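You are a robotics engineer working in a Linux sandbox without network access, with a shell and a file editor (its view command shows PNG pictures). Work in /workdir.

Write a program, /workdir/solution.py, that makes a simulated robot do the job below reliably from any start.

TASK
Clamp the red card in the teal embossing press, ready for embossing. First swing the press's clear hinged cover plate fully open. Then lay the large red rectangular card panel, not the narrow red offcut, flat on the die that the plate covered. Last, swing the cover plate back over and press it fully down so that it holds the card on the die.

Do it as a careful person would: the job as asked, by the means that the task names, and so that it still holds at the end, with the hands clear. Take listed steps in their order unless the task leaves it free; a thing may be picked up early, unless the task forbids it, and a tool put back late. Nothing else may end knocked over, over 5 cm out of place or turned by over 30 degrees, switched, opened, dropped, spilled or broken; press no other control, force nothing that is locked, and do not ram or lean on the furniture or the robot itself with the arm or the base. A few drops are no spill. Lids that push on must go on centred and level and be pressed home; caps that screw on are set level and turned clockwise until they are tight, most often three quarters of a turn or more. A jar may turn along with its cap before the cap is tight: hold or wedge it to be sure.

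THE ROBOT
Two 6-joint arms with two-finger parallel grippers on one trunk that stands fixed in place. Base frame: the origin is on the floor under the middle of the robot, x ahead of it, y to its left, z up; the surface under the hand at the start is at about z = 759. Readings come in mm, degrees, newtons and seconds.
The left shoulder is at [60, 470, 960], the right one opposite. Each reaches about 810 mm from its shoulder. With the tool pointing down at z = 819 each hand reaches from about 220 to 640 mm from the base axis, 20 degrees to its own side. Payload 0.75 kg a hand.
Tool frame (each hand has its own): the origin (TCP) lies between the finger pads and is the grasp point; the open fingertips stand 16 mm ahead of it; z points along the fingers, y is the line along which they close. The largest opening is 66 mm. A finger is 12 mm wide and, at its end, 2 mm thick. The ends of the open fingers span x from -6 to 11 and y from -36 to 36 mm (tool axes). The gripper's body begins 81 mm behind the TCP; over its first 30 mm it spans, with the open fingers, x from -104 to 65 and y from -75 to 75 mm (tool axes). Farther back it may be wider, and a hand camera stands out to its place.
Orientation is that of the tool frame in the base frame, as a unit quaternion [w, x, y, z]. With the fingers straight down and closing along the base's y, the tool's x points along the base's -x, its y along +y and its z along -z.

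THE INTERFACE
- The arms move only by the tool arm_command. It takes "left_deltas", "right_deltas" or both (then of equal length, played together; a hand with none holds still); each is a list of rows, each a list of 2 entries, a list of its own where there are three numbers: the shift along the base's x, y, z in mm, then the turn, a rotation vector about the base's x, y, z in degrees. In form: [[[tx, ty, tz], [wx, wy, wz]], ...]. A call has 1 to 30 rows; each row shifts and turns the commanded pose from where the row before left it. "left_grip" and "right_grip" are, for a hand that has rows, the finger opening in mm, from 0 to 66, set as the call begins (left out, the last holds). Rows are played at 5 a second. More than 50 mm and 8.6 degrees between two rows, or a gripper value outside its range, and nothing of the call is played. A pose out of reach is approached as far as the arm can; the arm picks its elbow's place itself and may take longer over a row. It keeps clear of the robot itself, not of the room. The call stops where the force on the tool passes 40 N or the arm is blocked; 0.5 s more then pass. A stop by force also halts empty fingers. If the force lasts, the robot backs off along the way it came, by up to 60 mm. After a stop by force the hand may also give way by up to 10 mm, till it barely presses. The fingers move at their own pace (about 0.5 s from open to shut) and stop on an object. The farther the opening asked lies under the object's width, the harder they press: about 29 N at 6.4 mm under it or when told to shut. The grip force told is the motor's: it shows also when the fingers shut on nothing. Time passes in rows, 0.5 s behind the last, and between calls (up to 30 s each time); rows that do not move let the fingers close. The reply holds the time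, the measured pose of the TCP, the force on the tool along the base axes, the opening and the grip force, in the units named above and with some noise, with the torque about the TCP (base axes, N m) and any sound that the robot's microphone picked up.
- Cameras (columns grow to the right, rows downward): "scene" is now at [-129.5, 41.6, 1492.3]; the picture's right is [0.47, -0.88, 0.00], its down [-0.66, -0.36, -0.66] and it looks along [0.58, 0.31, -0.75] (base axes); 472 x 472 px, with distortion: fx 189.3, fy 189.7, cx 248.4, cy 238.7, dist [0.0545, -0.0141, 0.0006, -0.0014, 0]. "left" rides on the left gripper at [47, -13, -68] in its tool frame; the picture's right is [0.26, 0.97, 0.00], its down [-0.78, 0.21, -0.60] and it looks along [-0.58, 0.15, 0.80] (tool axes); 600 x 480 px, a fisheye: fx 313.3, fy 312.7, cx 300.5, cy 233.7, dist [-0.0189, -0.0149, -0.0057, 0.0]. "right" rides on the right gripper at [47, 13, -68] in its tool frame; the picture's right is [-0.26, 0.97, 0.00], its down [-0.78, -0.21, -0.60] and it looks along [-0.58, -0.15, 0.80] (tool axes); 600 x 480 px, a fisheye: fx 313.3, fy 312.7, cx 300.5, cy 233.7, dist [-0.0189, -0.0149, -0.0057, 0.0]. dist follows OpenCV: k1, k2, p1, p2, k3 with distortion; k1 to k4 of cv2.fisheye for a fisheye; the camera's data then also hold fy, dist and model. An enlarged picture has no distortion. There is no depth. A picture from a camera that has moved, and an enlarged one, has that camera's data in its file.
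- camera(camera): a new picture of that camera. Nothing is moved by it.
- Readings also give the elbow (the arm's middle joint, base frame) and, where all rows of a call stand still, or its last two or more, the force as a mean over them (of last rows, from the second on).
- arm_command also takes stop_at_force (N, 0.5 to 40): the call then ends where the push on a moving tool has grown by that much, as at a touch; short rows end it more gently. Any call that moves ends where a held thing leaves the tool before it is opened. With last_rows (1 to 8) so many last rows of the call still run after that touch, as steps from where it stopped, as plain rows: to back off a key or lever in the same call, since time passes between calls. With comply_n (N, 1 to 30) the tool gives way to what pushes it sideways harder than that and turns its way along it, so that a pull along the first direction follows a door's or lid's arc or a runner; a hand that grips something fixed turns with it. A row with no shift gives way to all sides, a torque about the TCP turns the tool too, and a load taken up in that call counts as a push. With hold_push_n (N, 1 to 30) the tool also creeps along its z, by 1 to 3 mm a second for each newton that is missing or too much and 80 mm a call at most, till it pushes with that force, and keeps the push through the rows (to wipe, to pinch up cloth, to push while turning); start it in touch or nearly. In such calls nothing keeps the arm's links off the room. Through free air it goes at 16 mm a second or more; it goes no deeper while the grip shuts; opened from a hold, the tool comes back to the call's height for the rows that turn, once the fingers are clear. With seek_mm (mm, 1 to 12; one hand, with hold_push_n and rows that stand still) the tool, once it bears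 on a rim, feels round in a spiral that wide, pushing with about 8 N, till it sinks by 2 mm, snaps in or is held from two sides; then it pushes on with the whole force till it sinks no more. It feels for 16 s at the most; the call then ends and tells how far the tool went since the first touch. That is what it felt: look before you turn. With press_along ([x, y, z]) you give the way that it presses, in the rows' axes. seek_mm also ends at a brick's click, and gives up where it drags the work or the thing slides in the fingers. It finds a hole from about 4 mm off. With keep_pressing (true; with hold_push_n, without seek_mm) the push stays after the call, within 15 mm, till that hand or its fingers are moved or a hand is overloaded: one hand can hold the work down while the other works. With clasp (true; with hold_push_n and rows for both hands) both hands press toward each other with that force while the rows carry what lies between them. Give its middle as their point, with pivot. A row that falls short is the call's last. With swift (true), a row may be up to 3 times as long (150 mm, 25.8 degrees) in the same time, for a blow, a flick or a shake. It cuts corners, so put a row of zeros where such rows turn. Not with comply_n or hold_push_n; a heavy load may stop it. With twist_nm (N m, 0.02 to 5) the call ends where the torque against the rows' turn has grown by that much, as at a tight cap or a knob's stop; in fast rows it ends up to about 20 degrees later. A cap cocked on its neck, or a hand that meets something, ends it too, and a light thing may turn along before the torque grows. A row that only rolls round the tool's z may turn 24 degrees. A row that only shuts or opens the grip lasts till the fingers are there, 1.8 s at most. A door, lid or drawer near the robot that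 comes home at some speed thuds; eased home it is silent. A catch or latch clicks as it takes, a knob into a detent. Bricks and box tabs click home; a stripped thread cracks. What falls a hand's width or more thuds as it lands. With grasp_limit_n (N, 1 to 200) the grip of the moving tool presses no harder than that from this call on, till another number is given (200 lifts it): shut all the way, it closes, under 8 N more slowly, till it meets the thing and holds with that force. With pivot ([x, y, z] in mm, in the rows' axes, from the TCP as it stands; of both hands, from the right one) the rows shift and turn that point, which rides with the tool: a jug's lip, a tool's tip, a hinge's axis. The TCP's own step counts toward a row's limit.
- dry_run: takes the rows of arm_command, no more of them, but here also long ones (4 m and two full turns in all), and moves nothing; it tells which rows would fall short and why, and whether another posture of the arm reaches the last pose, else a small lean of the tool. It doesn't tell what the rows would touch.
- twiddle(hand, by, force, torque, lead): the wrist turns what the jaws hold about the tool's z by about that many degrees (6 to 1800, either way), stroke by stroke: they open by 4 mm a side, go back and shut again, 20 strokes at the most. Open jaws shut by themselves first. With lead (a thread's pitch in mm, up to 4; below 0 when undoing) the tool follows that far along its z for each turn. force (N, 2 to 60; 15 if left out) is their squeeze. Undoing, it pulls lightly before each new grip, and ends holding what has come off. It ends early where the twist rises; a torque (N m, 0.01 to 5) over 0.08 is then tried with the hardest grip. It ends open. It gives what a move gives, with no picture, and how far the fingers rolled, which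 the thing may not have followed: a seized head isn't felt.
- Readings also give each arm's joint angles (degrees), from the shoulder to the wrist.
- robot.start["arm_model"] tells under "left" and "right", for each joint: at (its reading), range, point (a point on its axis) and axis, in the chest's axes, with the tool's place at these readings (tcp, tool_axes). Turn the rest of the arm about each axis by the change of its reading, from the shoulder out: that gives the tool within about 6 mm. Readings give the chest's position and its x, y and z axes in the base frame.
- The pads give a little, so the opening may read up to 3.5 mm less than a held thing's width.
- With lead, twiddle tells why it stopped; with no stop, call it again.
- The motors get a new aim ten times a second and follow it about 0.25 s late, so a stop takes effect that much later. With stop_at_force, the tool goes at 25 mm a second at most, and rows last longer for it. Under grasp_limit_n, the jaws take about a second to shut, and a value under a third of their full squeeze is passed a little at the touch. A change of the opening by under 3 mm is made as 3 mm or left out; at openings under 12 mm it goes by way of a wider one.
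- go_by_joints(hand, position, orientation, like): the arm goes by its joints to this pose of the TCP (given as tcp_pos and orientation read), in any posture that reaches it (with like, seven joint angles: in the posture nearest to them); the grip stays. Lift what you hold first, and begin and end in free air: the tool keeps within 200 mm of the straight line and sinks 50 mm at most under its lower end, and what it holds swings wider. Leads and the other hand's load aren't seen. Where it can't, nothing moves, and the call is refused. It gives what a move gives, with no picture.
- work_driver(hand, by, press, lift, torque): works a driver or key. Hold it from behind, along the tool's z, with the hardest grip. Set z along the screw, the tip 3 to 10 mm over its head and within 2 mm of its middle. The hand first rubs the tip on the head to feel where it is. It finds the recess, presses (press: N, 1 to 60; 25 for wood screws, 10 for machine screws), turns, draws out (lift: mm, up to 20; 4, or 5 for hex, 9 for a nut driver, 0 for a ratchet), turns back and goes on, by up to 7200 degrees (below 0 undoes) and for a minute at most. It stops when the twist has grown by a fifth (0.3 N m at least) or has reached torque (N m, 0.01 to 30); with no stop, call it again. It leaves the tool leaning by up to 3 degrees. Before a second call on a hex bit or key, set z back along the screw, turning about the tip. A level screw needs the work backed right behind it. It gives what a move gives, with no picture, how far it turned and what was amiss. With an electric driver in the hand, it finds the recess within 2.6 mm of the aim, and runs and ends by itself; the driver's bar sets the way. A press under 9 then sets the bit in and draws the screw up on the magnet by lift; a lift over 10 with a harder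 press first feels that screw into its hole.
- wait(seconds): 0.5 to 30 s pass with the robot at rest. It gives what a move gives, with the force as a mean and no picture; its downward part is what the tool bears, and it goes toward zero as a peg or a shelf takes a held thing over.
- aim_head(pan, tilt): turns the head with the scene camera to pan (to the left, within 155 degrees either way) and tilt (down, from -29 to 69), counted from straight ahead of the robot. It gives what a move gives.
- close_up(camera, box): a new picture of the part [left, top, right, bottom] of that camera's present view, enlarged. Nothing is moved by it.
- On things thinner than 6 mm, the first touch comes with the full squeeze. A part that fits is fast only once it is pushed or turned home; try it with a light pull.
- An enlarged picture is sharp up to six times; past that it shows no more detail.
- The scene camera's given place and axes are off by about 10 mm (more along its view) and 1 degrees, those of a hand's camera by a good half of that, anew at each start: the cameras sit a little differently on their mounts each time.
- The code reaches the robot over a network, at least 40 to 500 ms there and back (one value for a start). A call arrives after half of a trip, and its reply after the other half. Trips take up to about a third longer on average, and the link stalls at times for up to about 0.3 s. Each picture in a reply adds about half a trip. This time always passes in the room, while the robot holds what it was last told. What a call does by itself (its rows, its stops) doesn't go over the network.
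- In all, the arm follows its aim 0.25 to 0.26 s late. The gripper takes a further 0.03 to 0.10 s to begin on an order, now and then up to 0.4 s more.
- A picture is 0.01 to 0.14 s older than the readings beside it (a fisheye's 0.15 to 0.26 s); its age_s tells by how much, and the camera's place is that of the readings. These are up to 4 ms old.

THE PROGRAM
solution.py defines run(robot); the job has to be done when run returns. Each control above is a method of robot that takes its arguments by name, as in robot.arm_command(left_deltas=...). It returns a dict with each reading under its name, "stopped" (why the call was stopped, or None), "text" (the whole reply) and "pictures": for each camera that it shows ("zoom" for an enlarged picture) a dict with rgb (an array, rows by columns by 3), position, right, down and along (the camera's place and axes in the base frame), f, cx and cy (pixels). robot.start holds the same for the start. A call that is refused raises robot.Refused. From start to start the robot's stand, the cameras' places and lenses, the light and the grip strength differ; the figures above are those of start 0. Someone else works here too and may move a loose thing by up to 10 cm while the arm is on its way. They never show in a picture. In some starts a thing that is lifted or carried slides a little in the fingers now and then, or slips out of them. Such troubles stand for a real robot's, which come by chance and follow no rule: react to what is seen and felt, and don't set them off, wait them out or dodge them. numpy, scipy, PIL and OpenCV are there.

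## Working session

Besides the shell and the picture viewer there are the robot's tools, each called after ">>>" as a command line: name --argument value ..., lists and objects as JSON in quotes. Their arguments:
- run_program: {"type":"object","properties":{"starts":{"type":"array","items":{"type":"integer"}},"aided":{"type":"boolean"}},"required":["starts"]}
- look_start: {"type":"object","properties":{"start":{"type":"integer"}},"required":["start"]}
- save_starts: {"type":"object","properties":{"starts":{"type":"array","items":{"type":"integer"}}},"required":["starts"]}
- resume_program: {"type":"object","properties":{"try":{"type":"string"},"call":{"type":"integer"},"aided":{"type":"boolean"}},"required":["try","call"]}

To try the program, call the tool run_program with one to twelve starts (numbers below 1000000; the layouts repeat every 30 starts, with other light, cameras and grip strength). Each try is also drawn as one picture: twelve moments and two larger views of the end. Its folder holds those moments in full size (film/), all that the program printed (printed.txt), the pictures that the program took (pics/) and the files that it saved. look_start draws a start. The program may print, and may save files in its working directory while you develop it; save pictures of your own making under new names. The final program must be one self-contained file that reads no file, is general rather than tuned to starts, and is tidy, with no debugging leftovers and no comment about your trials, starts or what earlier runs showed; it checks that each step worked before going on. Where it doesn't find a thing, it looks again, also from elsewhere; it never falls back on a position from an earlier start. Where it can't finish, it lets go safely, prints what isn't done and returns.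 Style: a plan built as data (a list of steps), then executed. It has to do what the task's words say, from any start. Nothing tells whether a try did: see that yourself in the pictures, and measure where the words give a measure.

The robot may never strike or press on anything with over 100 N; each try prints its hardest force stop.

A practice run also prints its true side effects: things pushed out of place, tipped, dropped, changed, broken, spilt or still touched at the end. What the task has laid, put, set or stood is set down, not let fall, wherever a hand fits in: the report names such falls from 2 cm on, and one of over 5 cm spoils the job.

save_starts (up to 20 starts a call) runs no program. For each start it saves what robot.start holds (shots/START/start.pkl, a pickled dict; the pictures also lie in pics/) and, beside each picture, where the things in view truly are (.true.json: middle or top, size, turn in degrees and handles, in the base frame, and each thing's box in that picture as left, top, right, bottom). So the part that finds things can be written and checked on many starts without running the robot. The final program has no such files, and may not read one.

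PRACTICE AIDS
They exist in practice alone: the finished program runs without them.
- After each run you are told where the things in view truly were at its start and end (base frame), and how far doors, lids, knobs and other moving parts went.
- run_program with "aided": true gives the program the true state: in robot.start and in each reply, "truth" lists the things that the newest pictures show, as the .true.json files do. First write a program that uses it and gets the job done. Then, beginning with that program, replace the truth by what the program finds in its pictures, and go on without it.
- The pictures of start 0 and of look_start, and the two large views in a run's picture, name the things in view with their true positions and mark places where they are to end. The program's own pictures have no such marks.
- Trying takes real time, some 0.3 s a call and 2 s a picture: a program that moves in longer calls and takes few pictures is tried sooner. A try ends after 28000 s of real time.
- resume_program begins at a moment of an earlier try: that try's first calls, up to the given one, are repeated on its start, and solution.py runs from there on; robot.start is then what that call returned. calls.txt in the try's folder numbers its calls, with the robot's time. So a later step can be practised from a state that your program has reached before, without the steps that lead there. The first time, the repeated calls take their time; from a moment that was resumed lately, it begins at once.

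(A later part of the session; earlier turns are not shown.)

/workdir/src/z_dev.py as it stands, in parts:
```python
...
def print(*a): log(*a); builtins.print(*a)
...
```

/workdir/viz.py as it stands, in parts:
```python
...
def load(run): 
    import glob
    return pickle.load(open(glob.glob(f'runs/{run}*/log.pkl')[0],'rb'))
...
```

>>> run_program --starts '[42,43,44,45,46,47,48,49,50,51,52,53]' --aided false

```text
start 42: the program ran to its end; ended at 252 s after 171 calls; force stops 0; side effects: none; picture: runs/031_start42/film.png
truly, at the start (base frame, mm): press cover plate middle [403.0, 71.0, 801.0], turned to -0.0 degrees (shut 0.0, open 108.0); card panel middle [400.0, 350.0, 857.0], turned -90.0 degrees; die of the embossing press top [405.0, 70.0, 799.0], turned -90.0 degrees; floating hinge of the press cover middle [405.0, 6.0, 801.0], slid to -0.3 (shut 0.0, open 1.0); press bed middle [405.0, 72.0, 794.0], slid to 0.0 (shut 0.0, open 250.0); pen pot middle [400.0, 350.0, 808.0], turned -90.0 degrees; roller bearings middle [530.0, 70.0, 823.0], slid to -0.0 (shut 0.0, open 3.0); press roller middle [530.0, 70.0, 820.0], turned to -0.0 degrees (shut 0.0, open 360.0); press crank middle [530.0, 197.0, 809.0], turned to 0.0 degrees (shut 0.0, open 1800.0); embossing press middle [530.0, 70.0, 815.0], turned -90.0 degrees
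truly, at the end (base frame, mm): press cover plate middle [403.0, 71.0, 802.0], turned to 0.0 degrees (shut 0.0, open 108.0); card panel middle [406.0, 71.0, 799.0], turned -90.0 degrees; die of the embossing press top [405.0, 70.0, 799.0], turned -90.0 degrees; pen pot middle [400.0, 350.0, 808.0], turned -90.0 degrees; floating hinge of the press cover middle [405.0, 6.0, 802.0], slid to 0.1 (shut 0.0, open 1.0); press crank middle [530.0, 197.0, 809.0], turned to 0.1 degrees (shut 0.0, open 1800.0); cover of the winter card middle [648.0, 430.0, 763.0], turned to -0.0 degrees (shut 0.0, open 170.0); winter card middle [648.0, 430.0, 762.0], turned -90.0 degrees; press bed middle [405.0, 72.0, 794.0], slid to 0.0 (shut 0.0, open 250.0)
truly, parts that move: press cover plate turns from 0 (shut) to 108 (open) degrees: -0 at the start, -0 to 108 on the way, 0 at the end; floating hinge of the press cover slides from 0 (shut) to 1 (open) mm: -0.3 at the start, -0.6 to 1.2 on the way, 0.1 at the end; press bed slides from 0 (shut) to 250 (open) mm: 0 at the start, 0 to 0 on the way, 0 at the end; roller bearings slides from 0 (shut) to 3 (open) mm: -0 at the start, -0 to -0 on the way, -0 at the end; press roller turns from 0 (shut) to 360 (open) degrees: -0 at the start, -0 to -0 on the way, 0 at the end; press crank turns from 0 (shut) to 1800 (open) degrees: 0 at the start, 0 to 0.1 on the way, 0.1 at the end; cover of the winter card turns from 0 (shut) to 170 (open) degrees: -0 at the start, -0 to -0 on the way, -0 at the end
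The card is clamped on the die.

start 43: the program ran to its end; ended at 237 s after 164 calls; force stops 0; side effects: none; picture: runs/031_start43/film.png
truly, at the start (base frame, mm): press cover plate middle [403.0, -29.0, 801.0], turned to -0.0 degrees (shut 0.0, open 108.0); card panel middle [400.0, 250.0, 857.0], turned -90.0 degrees; die of the embossing press top [405.0, -30.0, 799.0], turned -90.0 degrees; floating hinge of the press cover middle [405.0, -94.0, 801.0], slid to -0.3 (shut 0.0, open 1.0); press bed middle [405.0, -28.0, 794.0], slid to 0.0 (shut 0.0, open 250.0); pen pot middle [400.0, 250.0, 808.0], turned -90.0 degrees; roller bearings middle [530.0, -30.0, 823.0], slid to -0.0 (shut 0.0, open 3.0); press roller middle [530.0, -30.0, 820.0], turned to -0.0 degrees (shut 0.0, open 360.0); press crank middle [530.0, 96.0, 809.0], turned to 0.0 degrees (shut 0.0, open 1800.0); embossing press middle [530.0, -30.0, 815.0], turned -90.0 degrees
truly, at the end (base frame, mm): press cover plate middle [403.0, -29.0, 802.0], turned to 0.0 degrees (shut 0.0, open 108.0); card panel middle [405.0, -30.0, 799.0], turned -89.0 degrees; die of the embossing press top [405.0, -30.0, 799.0], turned -90.0 degrees; floating hinge of the press cover middle [405.0, -94.0, 802.0], slid to 0.1 (shut 0.0, open 1.0); pen pot middle [400.0, 250.0, 808.0], turned -90.0 degrees; press bed middle [405.0, -28.0, 794.0], slid to 0.0 (shut 0.0, open 250.0); paper sheet middle [581.0, 605.0, 761.0], its own corners [[560.0, 732.0, 759.0], [457.0, 638.0, 759.0], [602.0, 478.0, 762.0], [705.0, 572.0, 762.0]], 100% lying open; paper sheet middle [584.0, 610.0, 761.0], its own corners [[560.0, 736.0, 759.0], [459.0, 640.0, 759.0], [607.0, 483.0, 762.0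], [709.0, 579.0, 762.0]], 100% lying open; roller bearings middle [530.0, -30.0, 823.0], slid to -0.0 (shut 0.0, open 3.0); press roller middle [530.0, -30.0, 820.0], turned to -0.0 degrees (shut 0.0, open 360.0); embossing press middle [530.0, -30.0, 815.0], turned -90.0 degrees; cover of the winter card middle [648.0, 330.0, 763.0], turned to -0.0 degrees (shut 0.0, open 170.0); winter card middle [648.0, 330.0, 762.0], turned -90.0 degrees
truly, parts that move: press cover plate turns from 0 (shut) to 108 (open) degrees: -0 at the start, -0 to 108 on the way, 0 at the end; floating hinge of the press cover slides from 0 (shut) to 1 (open) mm: -0.3 at the start, -0.6 to 1.2 on the way, 0.1 at the end; press bed slides from 0 (shut) to 250 (open) mm: 0 at the start, 0 to 0 on the way, 0 at the end; roller bearings slides from 0 (shut) to 3 (open) mm: -0 at the start, -0 to -0 on the way, -0 at the end; press roller turns from 0 (shut) to 360 (open) degrees: -0 at the start, -0 to -0 on the way, -0 at the end; press crank turns from 0 (shut) to 1800 (open) degrees: 0 at the start, 0 to 0.2 on the way, 0.2 at the end; cover of the winter card turns from 0 (shut) to 170 (open) degrees: -0 at the start, -0 to -0 on the way, -0 at the end
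The card is clamped on the die.

start 44: the program ran to its end; ended at 235 s after 162 calls; force stops 0; side effects: none; picture: runs/031_start44/film.png
truly, at the start (base frame, mm): press cover plate middle [403.0, 21.0, 801.0], turned to -0.0 degrees (shut 0.0, open 108.0); card panel middle [400.0, 300.0, 857.0], turned -90.0 degrees; die of the embossing press top [405.0, 20.0, 799.0], turned -90.0 degrees; floating hinge of the press cover middle [405.0, -44.0, 801.0], slid to -0.3 (shut 0.0, open 1.0); press bed middle [405.0, 22.0, 794.0], slid to 0.0 (shut 0.0, open 250.0); roller bearings middle [530.0, 20.0, 823.0], slid to -0.0 (shut 0.0, open 3.0); press roller middle [530.0, 20.0, 820.0], turned to -0.0 degrees (shut 0.0, open 360.0); embossing press middle [530.0, 20.0, 815.0], turned -90.0 degrees; press crank middle [530.0, 147.0, 809.0], turned to 0.0 degrees (shut 0.0, open 1800.0); pen pot middle [400.0, 300.0, 808.0], turned -90.0 degrees
truly, at the end (base frame, mm): press cover plate middle [403.0, 21.0, 802.0], turned to 0.0 degrees (shut 0.0, open 108.0); card panel middle [404.0, 20.0, 799.0], turned -90.0 degrees; die of the embossing press top [405.0, 20.0, 799.0], turned -90.0 degrees; pen pot middle [400.0, 300.0, 808.0], turned -90.0 degrees; floating hinge of the press cover middle [405.0, -44.0, 802.0], slid to 0.1 (shut 0.0, open 1.0); press bed middle [405.0, 22.0, 794.0], slid to 0.0 (shut 0.0, open 250.0); paper sheet middle [581.0, 655.0, 761.0], its own corners [[560.0, 782.0, 759.0], [456.0, 688.0, 759.0], [602.0, 528.0, 762.0], [705.0, 622.0, 762.0]], 100% lying open; paper sheet middle [584.0, 660.0, 761.0], its own corners [[560.0, 786.0, 759.0], [459.0, 690.0, 759.0], [607.0, 533.0, 762.0], [708.0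, 629.0, 762.0]], 100% lying open; roller bearings middle [530.0, 20.0, 823.0], slid to -0.0 (shut 0.0, open 3.0); press roller middle [530.0, 20.0, 820.0], turned to -0.0 degrees (shut 0.0, open 360.0); cover of the winter card middle [648.0, 380.0, 763.0], turned to -0.0 degrees (shut 0.0, open 170.0); winter card middle [648.0, 380.0, 762.0], turned -90.0 degrees
truly, parts that move: press cover plate turns from 0 (shut) to 108 (open) degrees: -0 at the start, -0 to 108 on the way, 0 at the end; floating hinge of the press cover slides from 0 (shut) to 1 (open) mm: -0.3 at the start, -0.6 to 1.2 on the way, 0.1 at the end; press bed slides from 0 (shut) to 250 (open) mm: 0 at the start, 0 to 0 on the way, 0 at the end; roller bearings slides from 0 (shut) to 3 (open) mm: -0 at the start, -0 to -0 on the way, -0 at the end; press roller turns from 0 (shut) to 360 (open) degrees: -0 at the start, -0 to -0 on the way, -0 at the end; press crank turns from 0 (shut) to 1800 (open) degrees: 0 at the start, 0 to 0.1 on the way, 0.1 at the end; cover of the winter card turns from 0 (shut) to 170 (open) degrees: -0 at the start, -0 to -0 on the way, -0 at the end
The card is clamped on the die.

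start 45: the program ran to its end; ended at 234 s after 168 calls; force stops 0; side effects: none; picture: runs/031_start45/film.png
truly, at the start (base frame, mm): press cover plate middle [403.0, -29.0, 801.0], turned to -0.0 degrees (shut 0.0, open 108.0); card panel middle [400.0, 250.0, 857.0], turned -90.0 degrees; die of the embossing press top [405.0, -30.0, 799.0], turned -90.0 degrees; press bed middle [405.0, -28.0, 794.0], slid to 0.0 (shut 0.0, open 250.0); pen pot middle [400.0, 250.0, 808.0], turned -90.0 degrees; roller bearings middle [530.0, -30.0, 823.0], slid to -0.0 (shut 0.0, open 3.0); press roller middle [530.0, -30.0, 820.0], turned to -0.0 degrees (shut 0.0, open 360.0); press crank middle [530.0, 96.0, 809.0], turned to 0.0 degrees (shut 0.0, open 1800.0); embossing press middle [530.0, -30.0, 815.0], turned -90.0 degrees
truly, at the end (base frame, mm): press cover plate middle [403.0, -29.0, 802.0], turned to 0.0 degrees (shut 0.0, open 108.0); card panel middle [404.0, -31.0, 799.0], turned -90.0 degrees; die of the embossing press top [405.0, -30.0, 799.0], turned -90.0 degrees; floating hinge of the press cover middle [405.0, -94.0, 802.0], slid to 0.1 (shut 0.0, open 1.0); pen pot middle [400.0, 250.0, 808.0], turned -90.0 degrees; press bed middle [405.0, -28.0, 794.0], slid to 0.0 (shut 0.0, open 250.0); roller bearings middle [530.0, -30.0, 823.0], slid to -0.0 (shut 0.0, open 3.0); press roller middle [530.0, -30.0, 820.0], turned to 0.0 degrees (shut 0.0, open 360.0); paper sheet middle [581.0, 605.0, 761.0], its own corners [[560.0, 732.0, 759.0], [457.0, 638.0, 759.0], [602.0, 478.0, 762.0], [705.0, 572.0, 762.0]], 100% lying open; paper sheet middle [584.0, 610.0, 761.0], its own corners [[560.0, 736.0, 759.0], [459.0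, 640.0, 759.0], [607.0, 483.0, 762.0], [709.0, 579.0, 762.0]], 100% lying open; embossing press middle [530.0, -30.0, 815.0], turned -90.0 degrees
truly, parts that move: press cover plate turns from 0 (shut) to 108 (open) degrees: -0 at the start, -0 to 108 on the way, 0 at the end; press bed slides from 0 (shut) to 250 (open) mm: 0 at the start, 0 to 0 on the way, 0 at the end; roller bearings slides from 0 (shut) to 3 (open) mm: -0 at the start, -0 to -0 on the way, -0 at the end; press roller turns from 0 (shut) to 360 (open) degrees: -0 at the start, -0 to -0 on the way, 0 at the end; press crank turns from 0 (shut) to 1800 (open) degrees: 0 at the start, 0 to 0.1 on the way, 0.1 at the end; floating hinge of the press cover slides from 0 (shut) to 1 (open) mm: -0.3 at the start, -0.6 to 1.2 on the way, 0.1 at the end; cover of the winter card turns from 0 (shut) to 170 (open) degrees: -0 at the start, -0 to -0 on the way, -0 at the end
The card is clamped on the die.

start 46: the program ran to its end; ended at 255 s after 182 calls; force stops 0; side effects: none; picture: runs/031_start46/film.png
truly, at the start (base frame, mm): press cover plate middle [403.0, 21.0, 801.0], turned to -0.0 degrees (shut 0.0, open 108.0); card panel middle [400.0, 300.0, 857.0], turned -90.0 degrees; die of the embossing press top [405.0, 20.0, 799.0], turned -90.0 degrees; floating hinge of the press cover middle [405.0, -44.0, 801.0], slid to -0.3 (shut 0.0, open 1.0); press bed middle [405.0, 22.0, 794.0], slid to 0.0 (shut 0.0, open 250.0); roller bearings middle [530.0, 20.0, 823.0], slid to -0.0 (shut 0.0, open 3.0); press roller middle [530.0, 20.0, 820.0], turned to -0.0 degrees (shut 0.0, open 360.0); embossing press middle [530.0, 20.0, 815.0], turned -90.0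 degrees; press crank middle [530.0, 146.0, 809.0], turned to 0.0 degrees (shut 0.0, open 1800.0); pen pot middle [400.0, 300.0, 808.0], turned -90.0 degrees
truly, at the end (base frame, mm): press cover plate middle [403.0, 21.0, 802.0], turned to 0.0 degrees (shut 0.0, open 108.0); card panel middle [405.0, 19.0, 799.0], turned -91.0 degrees; die of the embossing press top [405.0, 20.0, 799.0], turned -90.0 degrees; pen pot middle [400.0, 300.0, 808.0], turned -90.0 degrees; floating hinge of the press cover middle [405.0, -44.0, 802.0], slid to 0.1 (shut 0.0, open 1.0); press bed middle [405.0, 22.0, 794.0], slid to 0.0 (shut 0.0, open 250.0); paper sheet middle [581.0, 655.0, 761.0], its own corners [[560.0, 782.0, 759.0], [457.0, 688.0, 759.0], [602.0, 528.0, 762.0], [705.0, 622.0, 762.0]], 100% lying open; roller bearings middle [530.0, 20.0, 823.0], slid to -0.0 (shut 0.0, open 3.0); press roller middle [530.0, 20.0, 820.0], turned to 0.0 degrees (shut 0.0, open 360.0); paper sheet middle [584.0, 660.0, 761.0], its own corners [[560.0, 786.0, 759.0], [459.0, 690.0, 759.0], [607.0, 533.0, 762.0], [709.0, 629.0, 762.0]], 100% lying open; cover of the winter card middle [648.0, 380.0, 763.0], turned to -0.0 degrees (shut 0.0, open 170.0); winter card middle [648.0, 380.0, 762.0], turned -90.0 degrees; embossing press middle [530.0, 20.0, 815.0], turned -90.0 degrees
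truly, parts that move: press cover plate turns from 0 (shut) to 108 (open) degrees: -0 at the start, -0 to 108 on the way, 0 at the end; floating hinge of the press cover slides from 0 (shut) to 1 (open) mm: -0.3 at the start, -0.6 to 1.2 on the way, 0.1 at the end; press bed slides from 0 (shut) to 250 (open) mm: 0 at the start, 0 to 0 on the way, 0 at the end; roller bearings slides from 0 (shut) to 3 (open) mm: -0 at the start, -0 to -0 on the way, -0 at the end; press roller turns from 0 (shut) to 360 (open) degrees: -0 at the start, -0 to -0 on the way, 0 at the end; press crank turns from 0 (shut) to 1800 (open) degrees: 0 at the start, 0 to 0.1 on the way, 0.1 at the end; cover of the winter card turns from 0 (shut) to 170 (open) degrees: -0 at the start, -0 to -0 on the way, -0 at the end
The card is clamped on the die.

start 47: the program ran to its end; ended at 301 s after 170 calls; force stops 0; side effects: none; picture: runs/031_start47/film.png
truly, at the start (base frame, mm): press cover plate middle [403.0, -29.0, 801.0], turned to -0.0 degrees (shut 0.0, open 108.0); card panel middle [400.0, 250.0, 857.0], turned -90.0 degrees; die of the embossing press top [405.0, -30.0, 799.0], turned -90.0 degrees; pen pot middle [400.0, 250.0, 808.0], turned -90.0 degrees; floating hinge of the press cover middle [405.0, -94.0, 801.0], slid to -0.3 (shut 0.0, open 1.0); press bed middle [405.0, -28.0, 794.0], slid to 0.0 (shut 0.0, open 250.0); press crank middle [530.0, 96.0, 809.0], turned to 0.0 degrees (shut 0.0, open 1800.0); roller bearings middle [530.0, -30.0, 823.0], slid to -0.0 (shut 0.0, open 3.0); press roller middle [530.0, -30.0, 820.0], turned to -0.0 degrees (shut 0.0, open 360.0); embossing press middle [530.0, -30.0, 815.0], turned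 -90.0 degrees
truly, at the end (base frame, mm): press cover plate middle [403.0, -29.0, 802.0], turned to 0.0 degrees (shut 0.0, open 108.0); card panel middle [403.0, -31.0, 799.0], turned -90.0 degrees; die of the embossing press top [405.0, -30.0, 799.0], turned -90.0 degrees; floating hinge of the press cover middle [405.0, -94.0, 802.0], slid to 0.1 (shut 0.0, open 1.0); pen pot middle [400.0, 250.0, 808.0], turned -90.0 degrees; press bed middle [405.0, -28.0, 794.0], slid to 0.0 (shut 0.0, open 250.0); paper sheet middle [581.0, 605.0, 761.0], its own corners [[560.0, 732.0, 759.0], [457.0, 638.0, 759.0], [602.0, 478.0, 762.0], [705.0, 572.0, 762.0]], 100% lying open; paper sheet middle [584.0, 610.0, 761.0], its own corners [[560.0, 736.0, 759.0], [459.0, 640.0, 759.0], [607.0, 483.0, 762.0], [709.0, 579.0, 762.0]], 100% lying open; roller bearings middle [530.0, -30.0, 823.0], slid to -0.0 (shut 0.0, open 3.0); press roller middle [530.0, -30.0, 820.0], turned to 0.0 degrees (shut 0.0, open 360.0); embossing press middle [530.0, -30.0, 815.0], turned -90.0 degrees
truly, parts that move: press cover plate turns from 0 (shut) to 108 (open) degrees: -0 at the start, -0 to 108 on the way, 0 at the end; floating hinge of the press cover slides from 0 (shut) to 1 (open) mm: -0.3 at the start, -0.6 to 1.2 on the way, 0.1 at the end; press bed slides from 0 (shut) to 250 (open) mm: 0 at the start, 0 to 0 on the way, 0 at the end; press crank turns from 0 (shut) to 1800 (open) degrees: 0 at the start, 0 to 0.2 on the way, 0.2 at the end; roller bearings slides from 0 (shut) to 3 (open) mm: -0 at the start, -0 to -0 on the way, -0 at the end; press roller turns from 0 (shut) to 360 (open) degrees: -0 at the start, -0 to -0 on the way, 0 at the end; cover of the winter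 card turns from 0 (shut) to 170 (open) degrees: -0 at the start, -0 to -0 on the way, -0 at the end
The card is clamped on the die.

start 48: the program ran to its end; ended at 285 s after 171 calls; force stops 0; side effects: none; picture: runs/031_start48/film.png
truly, at the start (base frame, mm): press cover plate middle [403.0, 21.0, 801.0], turned to -0.0 degrees (shut 0.0, open 108.0); card panel middle [400.0, 300.0, 857.0], turned -90.0 degrees; die of the embossing press top [405.0, 20.0, 799.0], turned -90.0 degrees; floating hinge of the press cover middle [405.0, -44.0, 801.0], slid to -0.3 (shut 0.0, open 1.0); press bed middle [405.0, 22.0, 794.0], slid to 0.0 (shut 0.0, open 250.0); roller bearings middle [530.0, 20.0, 823.0], slid to -0.0 (shut 0.0, open 3.0); press roller middle [530.0, 20.0, 820.0], turned to -0.0 degrees (shut 0.0, open 360.0); embossing press middle [530.0, 20.0, 815.0], turned -90.0 degrees; press crank middle [530.0, 147.0, 809.0], turned to 0.0 degrees (shut 0.0, open 1800.0); pen pot middle [400.0, 300.0, 808.0], turned -90.0 degrees
truly, at the end (base frame, mm): press cover plate middle [403.0, 21.0, 802.0], turned to 0.0 degrees (shut 0.0, open 108.0); card panel middle [407.0, 21.0, 799.0], turned -88.0 degrees; die of the embossing press top [405.0, 20.0, 799.0], turned -90.0 degrees; pen pot middle [400.0, 300.0, 808.0], turned -90.0 degrees; floating hinge of the press cover middle [405.0, -44.0, 802.0], slid to 0.1 (shut 0.0, open 1.0); press bed middle [405.0, 22.0, 794.0], slid to 0.0 (shut 0.0, open 250.0); paper sheet middle [581.0, 655.0, 761.0], its own corners [[560.0, 782.0, 759.0], [456.0, 688.0, 759.0], [602.0, 528.0, 762.0], [705.0, 622.0, 762.0]], 100% lying open; paper sheet middle [584.0, 660.0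, 761.0], its own corners [[560.0, 786.0, 759.0], [459.0, 690.0, 759.0], [607.0, 533.0, 762.0], [708.0, 629.0, 762.0]], 100% lying open; cover of the winter card middle [648.0, 380.0, 763.0], turned to -0.0 degrees (shut 0.0, open 170.0); winter card middle [648.0, 380.0, 762.0], turned -90.0 degrees; roller bearings middle [530.0, 20.0, 823.0], slid to -0.0 (shut 0.0, open 3.0); press roller middle [530.0, 20.0, 820.0], turned to 0.0 degrees (shut 0.0, open 360.0); embossing press middle [530.0, 20.0, 815.0], turned -90.0 degrees; gift tag middle [696.0, 535.0, 771.0], turned -76.0 degrees; press crank middle [530.0, 147.0, 809.0], turned to 0.2 degrees (shut 0.0, open 1800.0)
truly, parts that move: press cover plate turns from 0 (shut) to 108 (open) degrees: -0 at the start, -0 to 108 on the way, 0 at the end; floating hinge of the press cover slides from 0 (shut) to 1 (open) mm: -0.3 at the start, -0.6 to 0.1 on the way, 0.1 at the end; press bed slides from 0 (shut) to 250 (open) mm: 0 at the start, 0 to 0 on the way, 0 at the end; roller bearings slides from 0 (shut) to 3 (open) mm: -0 at the start, -0 to -0 on the way, -0 at the end; press roller turns from 0 (shut) to 360 (open) degrees: -0 at the start, -0 to -0 on the way, 0 at the end; press crank turns from 0 (shut) to 1800 (open) degrees: 0 at the start, 0 to 0.2 on the way, 0.2 at the end; cover of the winter card turns from 0 (shut) to 170 (open) degrees: -0 at the start, -0 to -0 on the way, -0 at the end
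The card is clamped on the die.

start 49: the program ran to its end; ended at 243 s after 171 calls; force stops 0; side effects: none; picture: runs/031_start49/film.png
truly, at the start (base frame, mm): press cover plate middle [403.0, -29.0, 801.0], turned to -0.0 degrees (shut 0.0, open 108.0); card panel middle [400.0, 250.0, 857.0], turned -90.0 degrees; die of the embossing press top [405.0, -30.0, 799.0], turned -90.0 degrees; floating hinge of the press cover middle [405.0, -94.0, 801.0], slid to -0.3 (shut 0.0, open 1.0); press bed middle [405.0, -28.0, 794.0], slid to 0.0 (shut 0.0, open 250.0); roller bearings middle [530.0, -30.0, 823.0], slid to -0.0 (shut 0.0, open 3.0); press roller middle [530.0, -30.0, 820.0], turned to -0.0 degrees (shut 0.0, open 360.0); pen pot middle [400.0, 250.0, 808.0], turned -90.0 degrees; embossing press middle [530.0, -30.0, 815.0], turned -90.0 degrees; press crank middle [530.0, 97.0, 809.0], turned to 0.0 degrees (shut 0.0, open 1800.0)
truly, at the end (base frame, mm): press cover plate middle [403.0, -29.0, 802.0], turned to 0.0 degrees (shut 0.0, open 108.0); card panel middle [406.0, -31.0, 799.0], turned -90.0 degrees; die of the embossing press top [405.0, -30.0, 799.0], turned -90.0 degrees; floating hinge of the press cover middle [405.0, -94.0, 802.0], slid to 0.1 (shut 0.0, open 1.0); pen pot middle [400.0, 250.0, 808.0], turned -90.0 degrees; press bed middle [405.0, -28.0, 794.0], slid to 0.2 (shut 0.0, open 250.0); paper sheet middle [581.0, 605.0, 761.0], its own corners [[560.0, 732.0, 759.0], [456.0, 638.0, 759.0], [602.0, 478.0, 762.0], [705.0, 572.0, 762.0]], 100% lying open; roller bearings middle [530.0, -30.0, 823.0], slid to -0.0 (shut 0.0, open 3.0); paper sheet middle [584.0, 610.0, 761.0],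 its own corners [[560.0, 736.0, 759.0], [459.0, 640.0, 759.0], [607.0, 483.0, 762.0], [708.0, 579.0, 762.0]], 100% lying open; press roller middle [530.0, -30.0, 820.0], turned to -0.0 degrees (shut 0.0, open 360.0); embossing press middle [530.0, -30.0, 815.0], turned -90.0 degrees; cover of the winter card middle [648.0, 330.0, 763.0], turned to -0.0 degrees (shut 0.0, open 170.0); winter card middle [648.0, 330.0, 762.0], turned -90.0 degrees
truly, parts that move: press cover plate turns from 0 (shut) to 108 (open) degrees: -0 at the start, -0 to 108 on the way, 0 at the end; floating hinge of the press cover slides from 0 (shut) to 1 (open) mm: -0.3 at the start, -0.6 to 1.2 on the way, 0.1 at the end; press bed slides from 0 (shut) to 250 (open) mm: 0 at the start, 0 to 0.2 on the way, 0.2 at the end; roller bearings slides from 0 (shut) to 3 (open) mm: -0 at the start, -0 to -0 on the way, -0 at the end; press roller turns from 0 (shut) to 360 (open) degrees: -0 at the start, -0 to -0 on the way, -0 at the end; press crank turns from 0 (shut) to 1800 (open) degrees: 0 at the start, 0 to 1.2 on the way, 1.2 at the end; cover of the winter card turns from 0 (shut) to 170 (open) degrees: -0 at the start, -0 to -0 on the way, -0 at the end
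The card is clamped on the die.

start 50: the program ran to its end; ended at 229 s after 168 calls; force stops 0; side effects: none; picture: runs/031_start50/film.png
truly, at the start (base frame, mm): press cover plate middle [403.0, 21.0, 801.0], turned to -0.0 degrees (shut 0.0, open 108.0); card panel middle [400.0, 300.0, 857.0], turned -90.0 degrees; die of the embossing press top [405.0, 20.0, 799.0], turned -90.0 degrees; press bed middle [405.0, 22.0, 794.0], slid to 0.0 (shut 0.0, open 250.0); roller bearings middle [530.0, 20.0, 823.0], slid to -0.0 (shut 0.0, open 3.0); press roller middle [530.0, 20.0, 820.0], turned to -0.0 degrees (shut 0.0, open 360.0); pen pot middle [400.0, 300.0, 808.0], turned -90.0 degrees; embossing press middle [530.0, 20.0, 815.0], turned -90.0 degrees; press crank middle [530.0, 146.0, 809.0], turned to 0.0 degrees (shut 0.0, open 1800.0)
truly, at the end (base frame, mm): press cover plate middle [403.0, 21.0, 802.0], turned to 0.0 degrees (shut 0.0, open 108.0); card panel middle [403.0, 21.0, 799.0], turned -89.0 degrees; die of the embossing press top [405.0, 20.0, 799.0], turned -90.0 degrees; pen pot middle [400.0, 300.0, 808.0], turned -90.0 degrees; floating hinge of the press cover middle [405.0, -44.0, 802.0], slid to 0.1 (shut 0.0, open 1.0); press bed middle [405.0, 22.0, 794.0], slid to 0.0 (shut 0.0, open 250.0); paper sheet middle [581.0, 655.0, 761.0], its own corners [[560.0, 782.0, 759.0], [457.0, 688.0, 759.0], [602.0, 528.0, 762.0], [705.0, 622.0, 762.0]], 100% lying open; paper sheet middle [584.0, 660.0, 761.0], its own corners [[560.0, 786.0, 759.0], [459.0, 690.0, 759.0], [607.0, 533.0, 762.0], [709.0, 629.0, 762.0]], 100% lying open; cover of the winter card middle [648.0, 380.0, 763.0], turned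 to -0.0 degrees (shut 0.0, open 170.0); winter card middle [648.0, 380.0, 762.0], turned -90.0 degrees; roller bearings middle [530.0, 20.0, 823.0], slid to -0.0 (shut 0.0, open 3.0)
truly, parts that move: press cover plate turns from 0 (shut) to 108 (open) degrees: -0 at the start, -0 to 108 on the way, 0 at the end; press bed slides from 0 (shut) to 250 (open) mm: 0 at the start, 0 to 0 on the way, 0 at the end; roller bearings slides from 0 (shut) to 3 (open) mm: -0 at the start, -0 to -0 on the way, -0 at the end; press roller turns from 0 (shut) to 360 (open) degrees: -0 at the start, -0 to -0 on the way, -0 at the end; press crank turns from 0 (shut) to 1800 (open) degrees: 0 at the start, 0 to 0.2 on the way, 0.2 at the end; floating hinge of the press cover slides from 0 (shut) to 1 (open) mm: -0.3 at the start, -0.6 to 1.2 on the way, 0.1 at the end; cover of the winter card turns from 0 (shut) to 170 (open) degrees: -0 at the start, -0 to -0 on the way, -0 at the end
The card is clamped on the die.

start 51: the program ran to its end; ended at 307 s after 165 calls; force stops 0; side effects: none; picture: runs/031_start51/film.png
truly, at the start (base frame, mm): press cover plate middle [403.0, -29.0, 801.0], turned to -0.0 degrees (shut 0.0, open 108.0); card panel middle [400.0, 250.0, 857.0], turned -90.0 degrees; die of the embossing press top [405.0, -30.0, 799.0], turned -90.0 degrees; floating hinge of the press cover middle [405.0, -94.0, 801.0], slid to -0.3 (shut 0.0, open 1.0); press bed middle [405.0, -28.0, 794.0], slid to 0.0 (shut 0.0, open 250.0); roller bearings middle [530.0, -30.0, 823.0], slid to -0.0 (shut 0.0, open 3.0); press roller middle [530.0, -30.0, 820.0], turned to -0.0 degrees (shut 0.0, open 360.0); embossing press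 middle [530.0, -30.0, 815.0], turned -90.0 degrees; pen pot middle [400.0, 250.0, 808.0], turned -90.0 degrees; press crank middle [530.0, 97.0, 809.0], turned to 0.0 degrees (shut 0.0, open 1800.0)
truly, at the end (base frame, mm): press cover plate middle [403.0, -29.0, 802.0], turned to 0.0 degrees (shut 0.0, open 108.0); card panel middle [404.0, -30.0, 799.0], turned -90.0 degrees; die of the embossing press top [405.0, -30.0, 799.0], turned -90.0 degrees; floating hinge of the press cover middle [405.0, -94.0, 802.0], slid to 0.1 (shut 0.0, open 1.0); pen pot middle [400.0, 250.0, 808.0], turned -90.0 degrees; press bed middle [405.0, -28.0, 794.0], slid to 0.0 (shut 0.0, open 250.0); paper sheet middle [581.0, 605.0, 761.0], its own corners [[560.0, 732.0, 759.0], [456.0, 638.0, 759.0], [602.0, 478.0, 762.0], [705.0, 572.0, 762.0]], 100% lying open; roller bearings middle [530.0, -30.0, 823.0], slid to -0.0 (shut 0.0, open 3.0); paper sheet middle [584.0, 610.0, 761.0], its own corners [[560.0, 736.0, 759.0], [459.0, 640.0, 759.0], [607.0, 483.0, 762.0], [708.0, 579.0, 762.0]], 100% lying open; press roller middle [530.0, -30.0, 820.0], turned to 0.0 degrees (shut 0.0, open 360.0); embossing press middle [530.0, -30.0, 815.0], turned -90.0 degrees
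truly, parts that move: press cover plate turns from 0 (shut) to 108 (open) degrees: -0 at the start, -0 to 108 on the way, 0 at the end; floating hinge of the press cover slides from 0 (shut) to 1 (open) mm: -0.3 at the start, -0.6 to 0.1 on the way, 0.1 at the end; press bed slides from 0 (shut) to 250 (open) mm: 0 at the start, 0 to 0 on the way, 0 at the end; roller bearings slides from 0 (shut) to 3 (open) mm: -0 at the start, -0 to -0 on the way, -0 at the end; press roller turns from 0 (shut) to 360 (open) degrees: -0 at the start, -0 to -0 on the way, 0 at the end; press crank turns from 0 (shut) to 1800 (open) degrees: 0 at the start, 0 to 0.1 on the way, 0.1 at the end; cover of the winter card turns from 0 (shut) to 170 (open) degrees: -0 at the start, -0 to -0 on the way, -0 at the end
The card is clamped on the die.

start 52: the program ran to its end; ended at 250 s after 184 calls; force stops 0; side effects: none; picture: runs/031_start52/film.png
truly, at the start (base frame, mm): press cover plate middle [403.0, 21.0, 801.0], turned to -0.0 degrees (shut 0.0, open 108.0); card panel middle [400.0, 300.0, 857.0], turned -90.0 degrees; die of the embossing press top [405.0, 20.0, 799.0], turned -90.0 degrees; floating hinge of the press cover middle [405.0, -44.0, 801.0], slid to -0.3 (shut 0.0, open 1.0); press bed middle [405.0, 22.0, 794.0], slid to 0.0 (shut 0.0, open 250.0); pen pot middle [400.0, 300.0, 808.0], turned -90.0 degrees; roller bearings middle [530.0, 20.0, 823.0], slid to -0.0 (shut 0.0, open 3.0); press roller middle [530.0, 20.0, 820.0], turned to -0.0 degrees (shut 0.0, open 360.0); embossing press middle [530.0, 20.0, 815.0], turned -90.0 degrees; press crank middle [530.0, 147.0, 809.0], turned to 0.0 degrees (shut 0.0, open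 1800.0); gift tag middle [676.0, 224.0, 769.0], turned -124.0 degrees; cover of the winter card middle [648.0, 380.0, 763.0], turned to -0.0 degrees (shut 0.0, open 170.0)
truly, at the end (base frame, mm): press cover plate middle [403.0, 21.0, 802.0], turned to 0.0 degrees (shut 0.0, open 108.0); card panel middle [405.0, 21.0, 799.0], turned -88.0 degrees; die of the embossing press top [405.0, 20.0, 799.0], turned -90.0 degrees; pen pot middle [400.0, 300.0, 808.0], turned -90.0 degrees; floating hinge of the press cover middle [405.0, -44.0, 802.0], slid to 0.1 (shut 0.0, open 1.0); press bed middle [405.0, 22.0, 794.0], slid to 0.0 (shut 0.0, open 250.0); paper sheet middle [581.0, 655.0, 761.0], its own corners [[560.0, 782.0, 759.0], [456.0, 688.0, 759.0], [602.0, 528.0, 762.0], [705.0, 622.0, 762.0]], 100% lying open; paper sheet middle [584.0, 660.0, 761.0], its own corners [[560.0, 786.0, 759.0], [459.0, 690.0, 759.0], [607.0, 533.0, 762.0], [708.0, 629.0, 762.0]], 100% lying open; roller bearings middle [530.0, 20.0, 823.0], slid to -0.0 (shut 0.0, open 3.0); press roller middle [530.0, 20.0, 820.0], turned to -0.0 degrees (shut 0.0, open 360.0); cover of the winter card middle [648.0, 380.0, 763.0], turned to -0.0 degrees (shut 0.0, open 170.0); winter card middle [648.0, 380.0, 762.0], turned -90.0 degrees; embossing press middle [530.0, 20.0, 815.0], turned -90.0 degrees; gift tag middle [696.0, 535.0, 771.0], turned -76.0 degrees
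truly, parts that move: press cover plate turns from 0 (shut) to 108 (open) degrees: -0 at the start, -0 to 108 on the way, 0 at the end; floating hinge of the press cover slides from 0 (shut) to 1 (open) mm: -0.3 at the start, -0.6 to 1.1 on the way, 0.1 at the end; press bed slides from 0 (shut) to 250 (open) mm: 0 at the start, 0 to 0 on the way, 0 at the end; roller bearings slides from 0 (shut) to 3 (open) mm: -0 at the start, -0 to -0 on the way, -0 at the end; press roller turns from 0 (shut) to 360 (open) degrees: -0 at the start, -0 to -0 on the way, -0 at the end; press crank turns from 0 (shut) to 1800 (open) degrees: 0 at the start, 0 to 0.2 on the way, 0.2 at the end; cover of the winter card turns from 0 (shut) to 170 (open) degrees: -0 at the start, -0 to -0 on the way, -0 at the end
The card is clamped on the die.

start 53: the program ran to its end; ended at 265 s after 174 calls; force stops 0; side effects: none; picture: runs/031_start53/film.png
truly, at the start (base frame, mm): press cover plate middle [403.0, 21.0, 801.0], turned to -0.0 degrees (shut 0.0, open 108.0); card panel middle [400.0, 300.0, 857.0], turned -90.0 degrees; die of the embossing press top [405.0, 20.0, 799.0], turned -90.0 degrees; floating hinge of the press cover middle [405.0, -44.0, 801.0], slid to -0.3 (shut 0.0, open 1.0); press bed middle [405.0, 22.0, 794.0], slid to 0.0 (shut 0.0, open 250.0); roller bearings middle [530.0, 20.0, 823.0], slid to -0.0 (shut 0.0, open 3.0); press roller middle [530.0, 20.0, 820.0], turned to -0.0 degrees (shut 0.0, open 360.0); embossing press middle [530.0, 20.0, 815.0], turned -90.0 degrees; pen pot middle [400.0, 300.0, 808.0], turned -90.0 degrees; press crank middle [530.0, 147.0, 809.0], turned to 0.0 degrees (shut 0.0, open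 1800.0)
truly, at the end (base frame, mm): press cover plate middle [403.0, 21.0, 802.0], turned to 0.0 degrees (shut 0.0, open 108.0); card panel middle [403.0, 21.0, 799.0], turned -88.0 degrees; die of the embossing press top [405.0, 20.0, 799.0], turned -90.0 degrees; pen pot middle [400.0, 300.0, 808.0], turned -90.0 degrees; floating hinge of the press cover middle [405.0, -44.0, 802.0], slid to 0.1 (shut 0.0, open 1.0); press bed middle [405.0, 22.0, 794.0], slid to 0.0 (shut 0.0, open 250.0); paper sheet middle [581.0, 655.0, 761.0], its own corners [[560.0, 782.0, 759.0], [456.0, 688.0, 759.0], [602.0, 528.0, 762.0], [705.0, 622.0, 762.0]], 100% lying open; paper sheet middle [584.0, 660.0, 761.0], its own corners [[560.0, 786.0, 759.0], [459.0, 690.0, 759.0], [607.0, 533.0, 762.0], [708.0, 629.0, 762.0]], 100% lying open; roller bearings middle [530.0, 20.0, 823.0], slid to -0.0 (shut 0.0, open 3.0); press roller middle [530.0, 20.0, 820.0], turned to 0.0 degrees (shut 0.0, open 360.0); cover of the winter card middle [648.0, 380.0, 763.0], turned to -0.0 degrees (shut 0.0, open 170.0); winter card middle [648.0, 380.0, 762.0], turned -90.0 degrees; embossing press middle [530.0, 20.0, 815.0], turned -90.0 degrees
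truly, parts that move: press cover plate turns from 0 (shut) to 108 (open) degrees: -0 at the start, -0 to 108 on the way, 0 at the end; floating hinge of the press cover slides from 0 (shut) to 1 (open) mm: -0.3 at the start, -0.6 to 0.1 on the way, 0.1 at the end; press bed slides from 0 (shut) to 250 (open) mm: 0 at the start, 0 to 0 on the way, 0 at the end; roller bearings slides from 0 (shut) to 3 (open) mm: -0 at the start, -0 to -0 on the way, -0 at the end; press roller turns from 0 (shut) to 360 (open) degrees: -0 at the start, -0 to -0 on the way, 0 at the end; press crank turns from 0 (shut) to 1800 (open) degrees: 0 at the start, 0 to 0.1 on the way, 0.1 at the end; cover of the winter card turns from 0 (shut) to 170 (open) degrees: -0 at the start, -0 to -0 on the way, -0 at the end
The card is clamped on the die.
```

View /workdir/runs/031_start52/film.png

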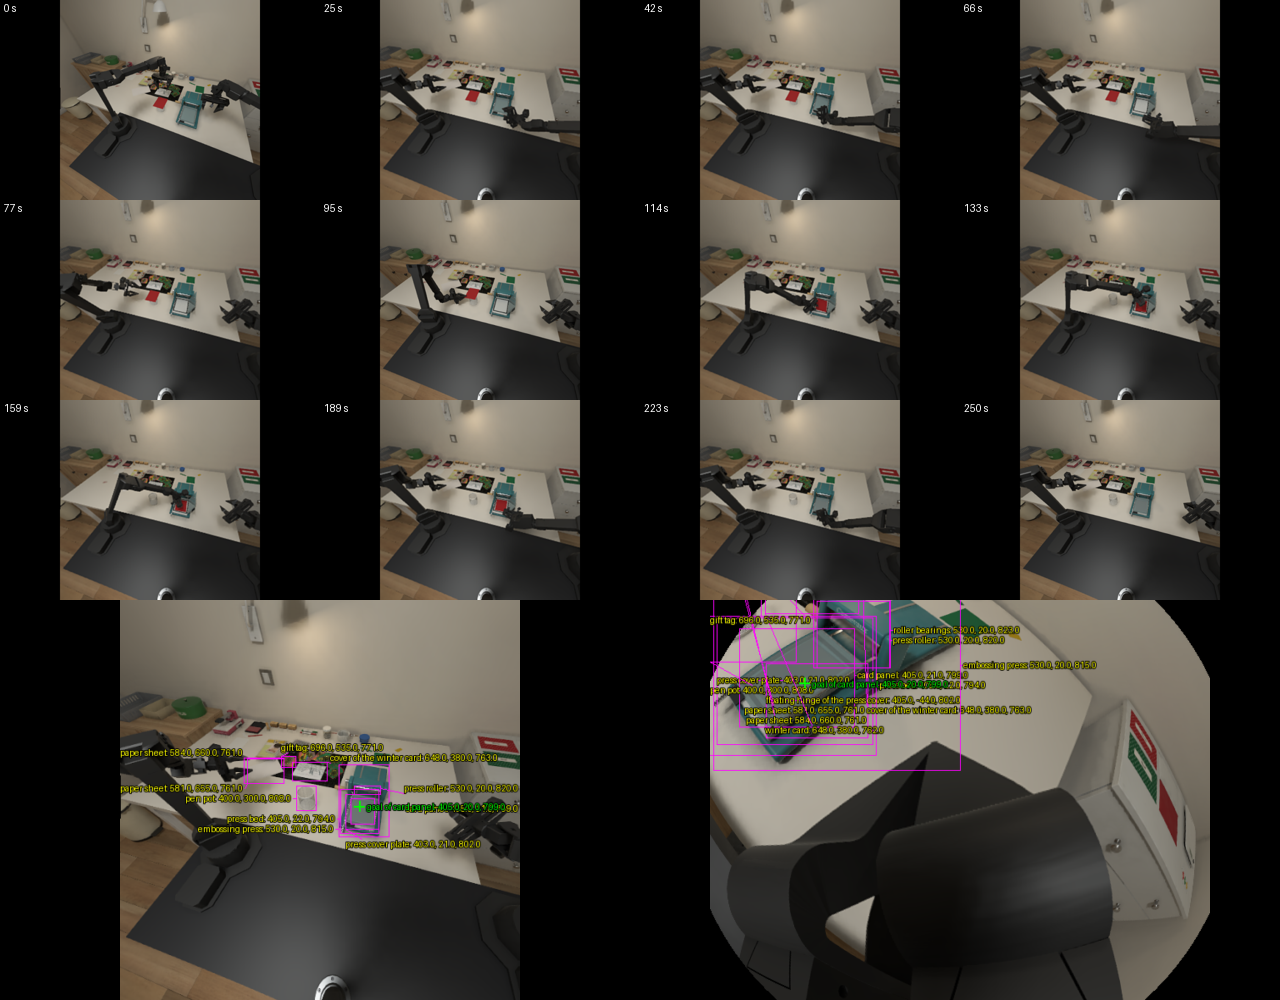

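```bash
cd /workdir && cmp solution.py final_candidate.py && echo "solution.py is the file that was run"; ls runs/031_start52; head -c 600 runs/031_start52/calls.txt; echo; for s in 42 43 44 45 46 47 48 49 50 51 52 53; do echo "$s: printed=[$(tr '\n' '|' < runs/031_start$s/printed.txt)] thud=$(grep -c -i thud runs/031_start$s/calls.txt) stop=$(grep -c -i -E 'stopped|left the tool|slip' runs/031_start$s/calls.txt)"; done; echo; echo "thuds in run 030:"; grep -l thud runs/030_start*/log.txt | wc -l
python3 - <<'EOF'
import json,glob,collections
seen=collections.Counter()
for f in glob.glob('/workdir/shots/**/*.true.json',recursive=True)+glob.glob('/workdir/pics/**/*.true.json',recursive=True):
    d=json.load(open(f)); T=d.get('things',d) if isinstance(d,dict) else d
    y0=[t for t in T if 'die of' in t.get('name','')]
    y0=(y0[0].get('top') or y0[0].get('centre'))[1] if y0 else None
    for t in T:
        if 'tag' in t.get('name',''): seen[(y0,t['name'],tuple(round(v) for v in (t.get('centre') or t.get('top'))))]+=1
for k,v in sorted(seen.items(),key=str): print(k,v)
EOF
```

```text
solution.py is the file that was run
calls.txt
film
film.png
pics
printed.txt
solution.py
1 3.4 s arm_command
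2 4.2 s arm_command
3 4.3 s camera
4 8.5 s arm_command
5 9.3 s arm_command
6 9.4 s camera
7 13.3 s go_by_joints
8 17.8 s go_by_joints
9 18.9 s aim_head
10 19.0 s camera
11 19.2 s close_up
12 24.0 s arm_command
13 24.8 s arm_command
14 24.9 s camera
15 27.1 s arm_command
16 27.9 s arm_command
17 28.0 s camera
18 30.3 s arm_command
19 31.1 s arm_command
20 31.2 s camera
21 32.9 s arm_command
22 33.7 s arm_command
23 33.8 s camera
24 35.3 s arm_command
25 36.1 s arm_command
26 36.2 s camera
27 38.1 s arm_command
28 39.3 s arm_command
29 40.7 s arm_command
30 42.4 s arm_command
42: printed=[The card is clamped on the die.|] thud=0 stop=0
43: printed=[The card is clamped on the die.|] thud=0 stop=0
44: printed=[The card is clamped on the die.|] thud=0 stop=0
45: printed=[The card is clamped on the die.|] thud=0 stop=0
46: printed=[The card is clamped on the die.|] thud=0 stop=0
47: printed=[The card is clamped on the die.|] thud=0 stop=0
48: printed=[The card is clamped on the die.|] thud=0 stop=0
49: printed=[The card is clamped on the die.|] thud=0 stop=0
50: printed=[The card is clamped on the die.|] thud=0 stop=0
51: printed=[The card is clamped on the die.|] thud=0 stop=0
52: printed=[The card is clamped on the die.|] thud=0 stop=0
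53: printed=[The card is clamped on the die.|] thud=0 stop=0

thuds in run 030:
5
(-30.0, 'gift tag', (676, 174, 769)) 12
(20.0, 'gift tag', (676, 223, 769)) 9
(20.0, 'gift tag', (676, 224, 769)) 12
(70.0, 'gift tag', (676, 273, 769)) 3
(70.0, 'gift tag', (697, 585, 771)) 3
```

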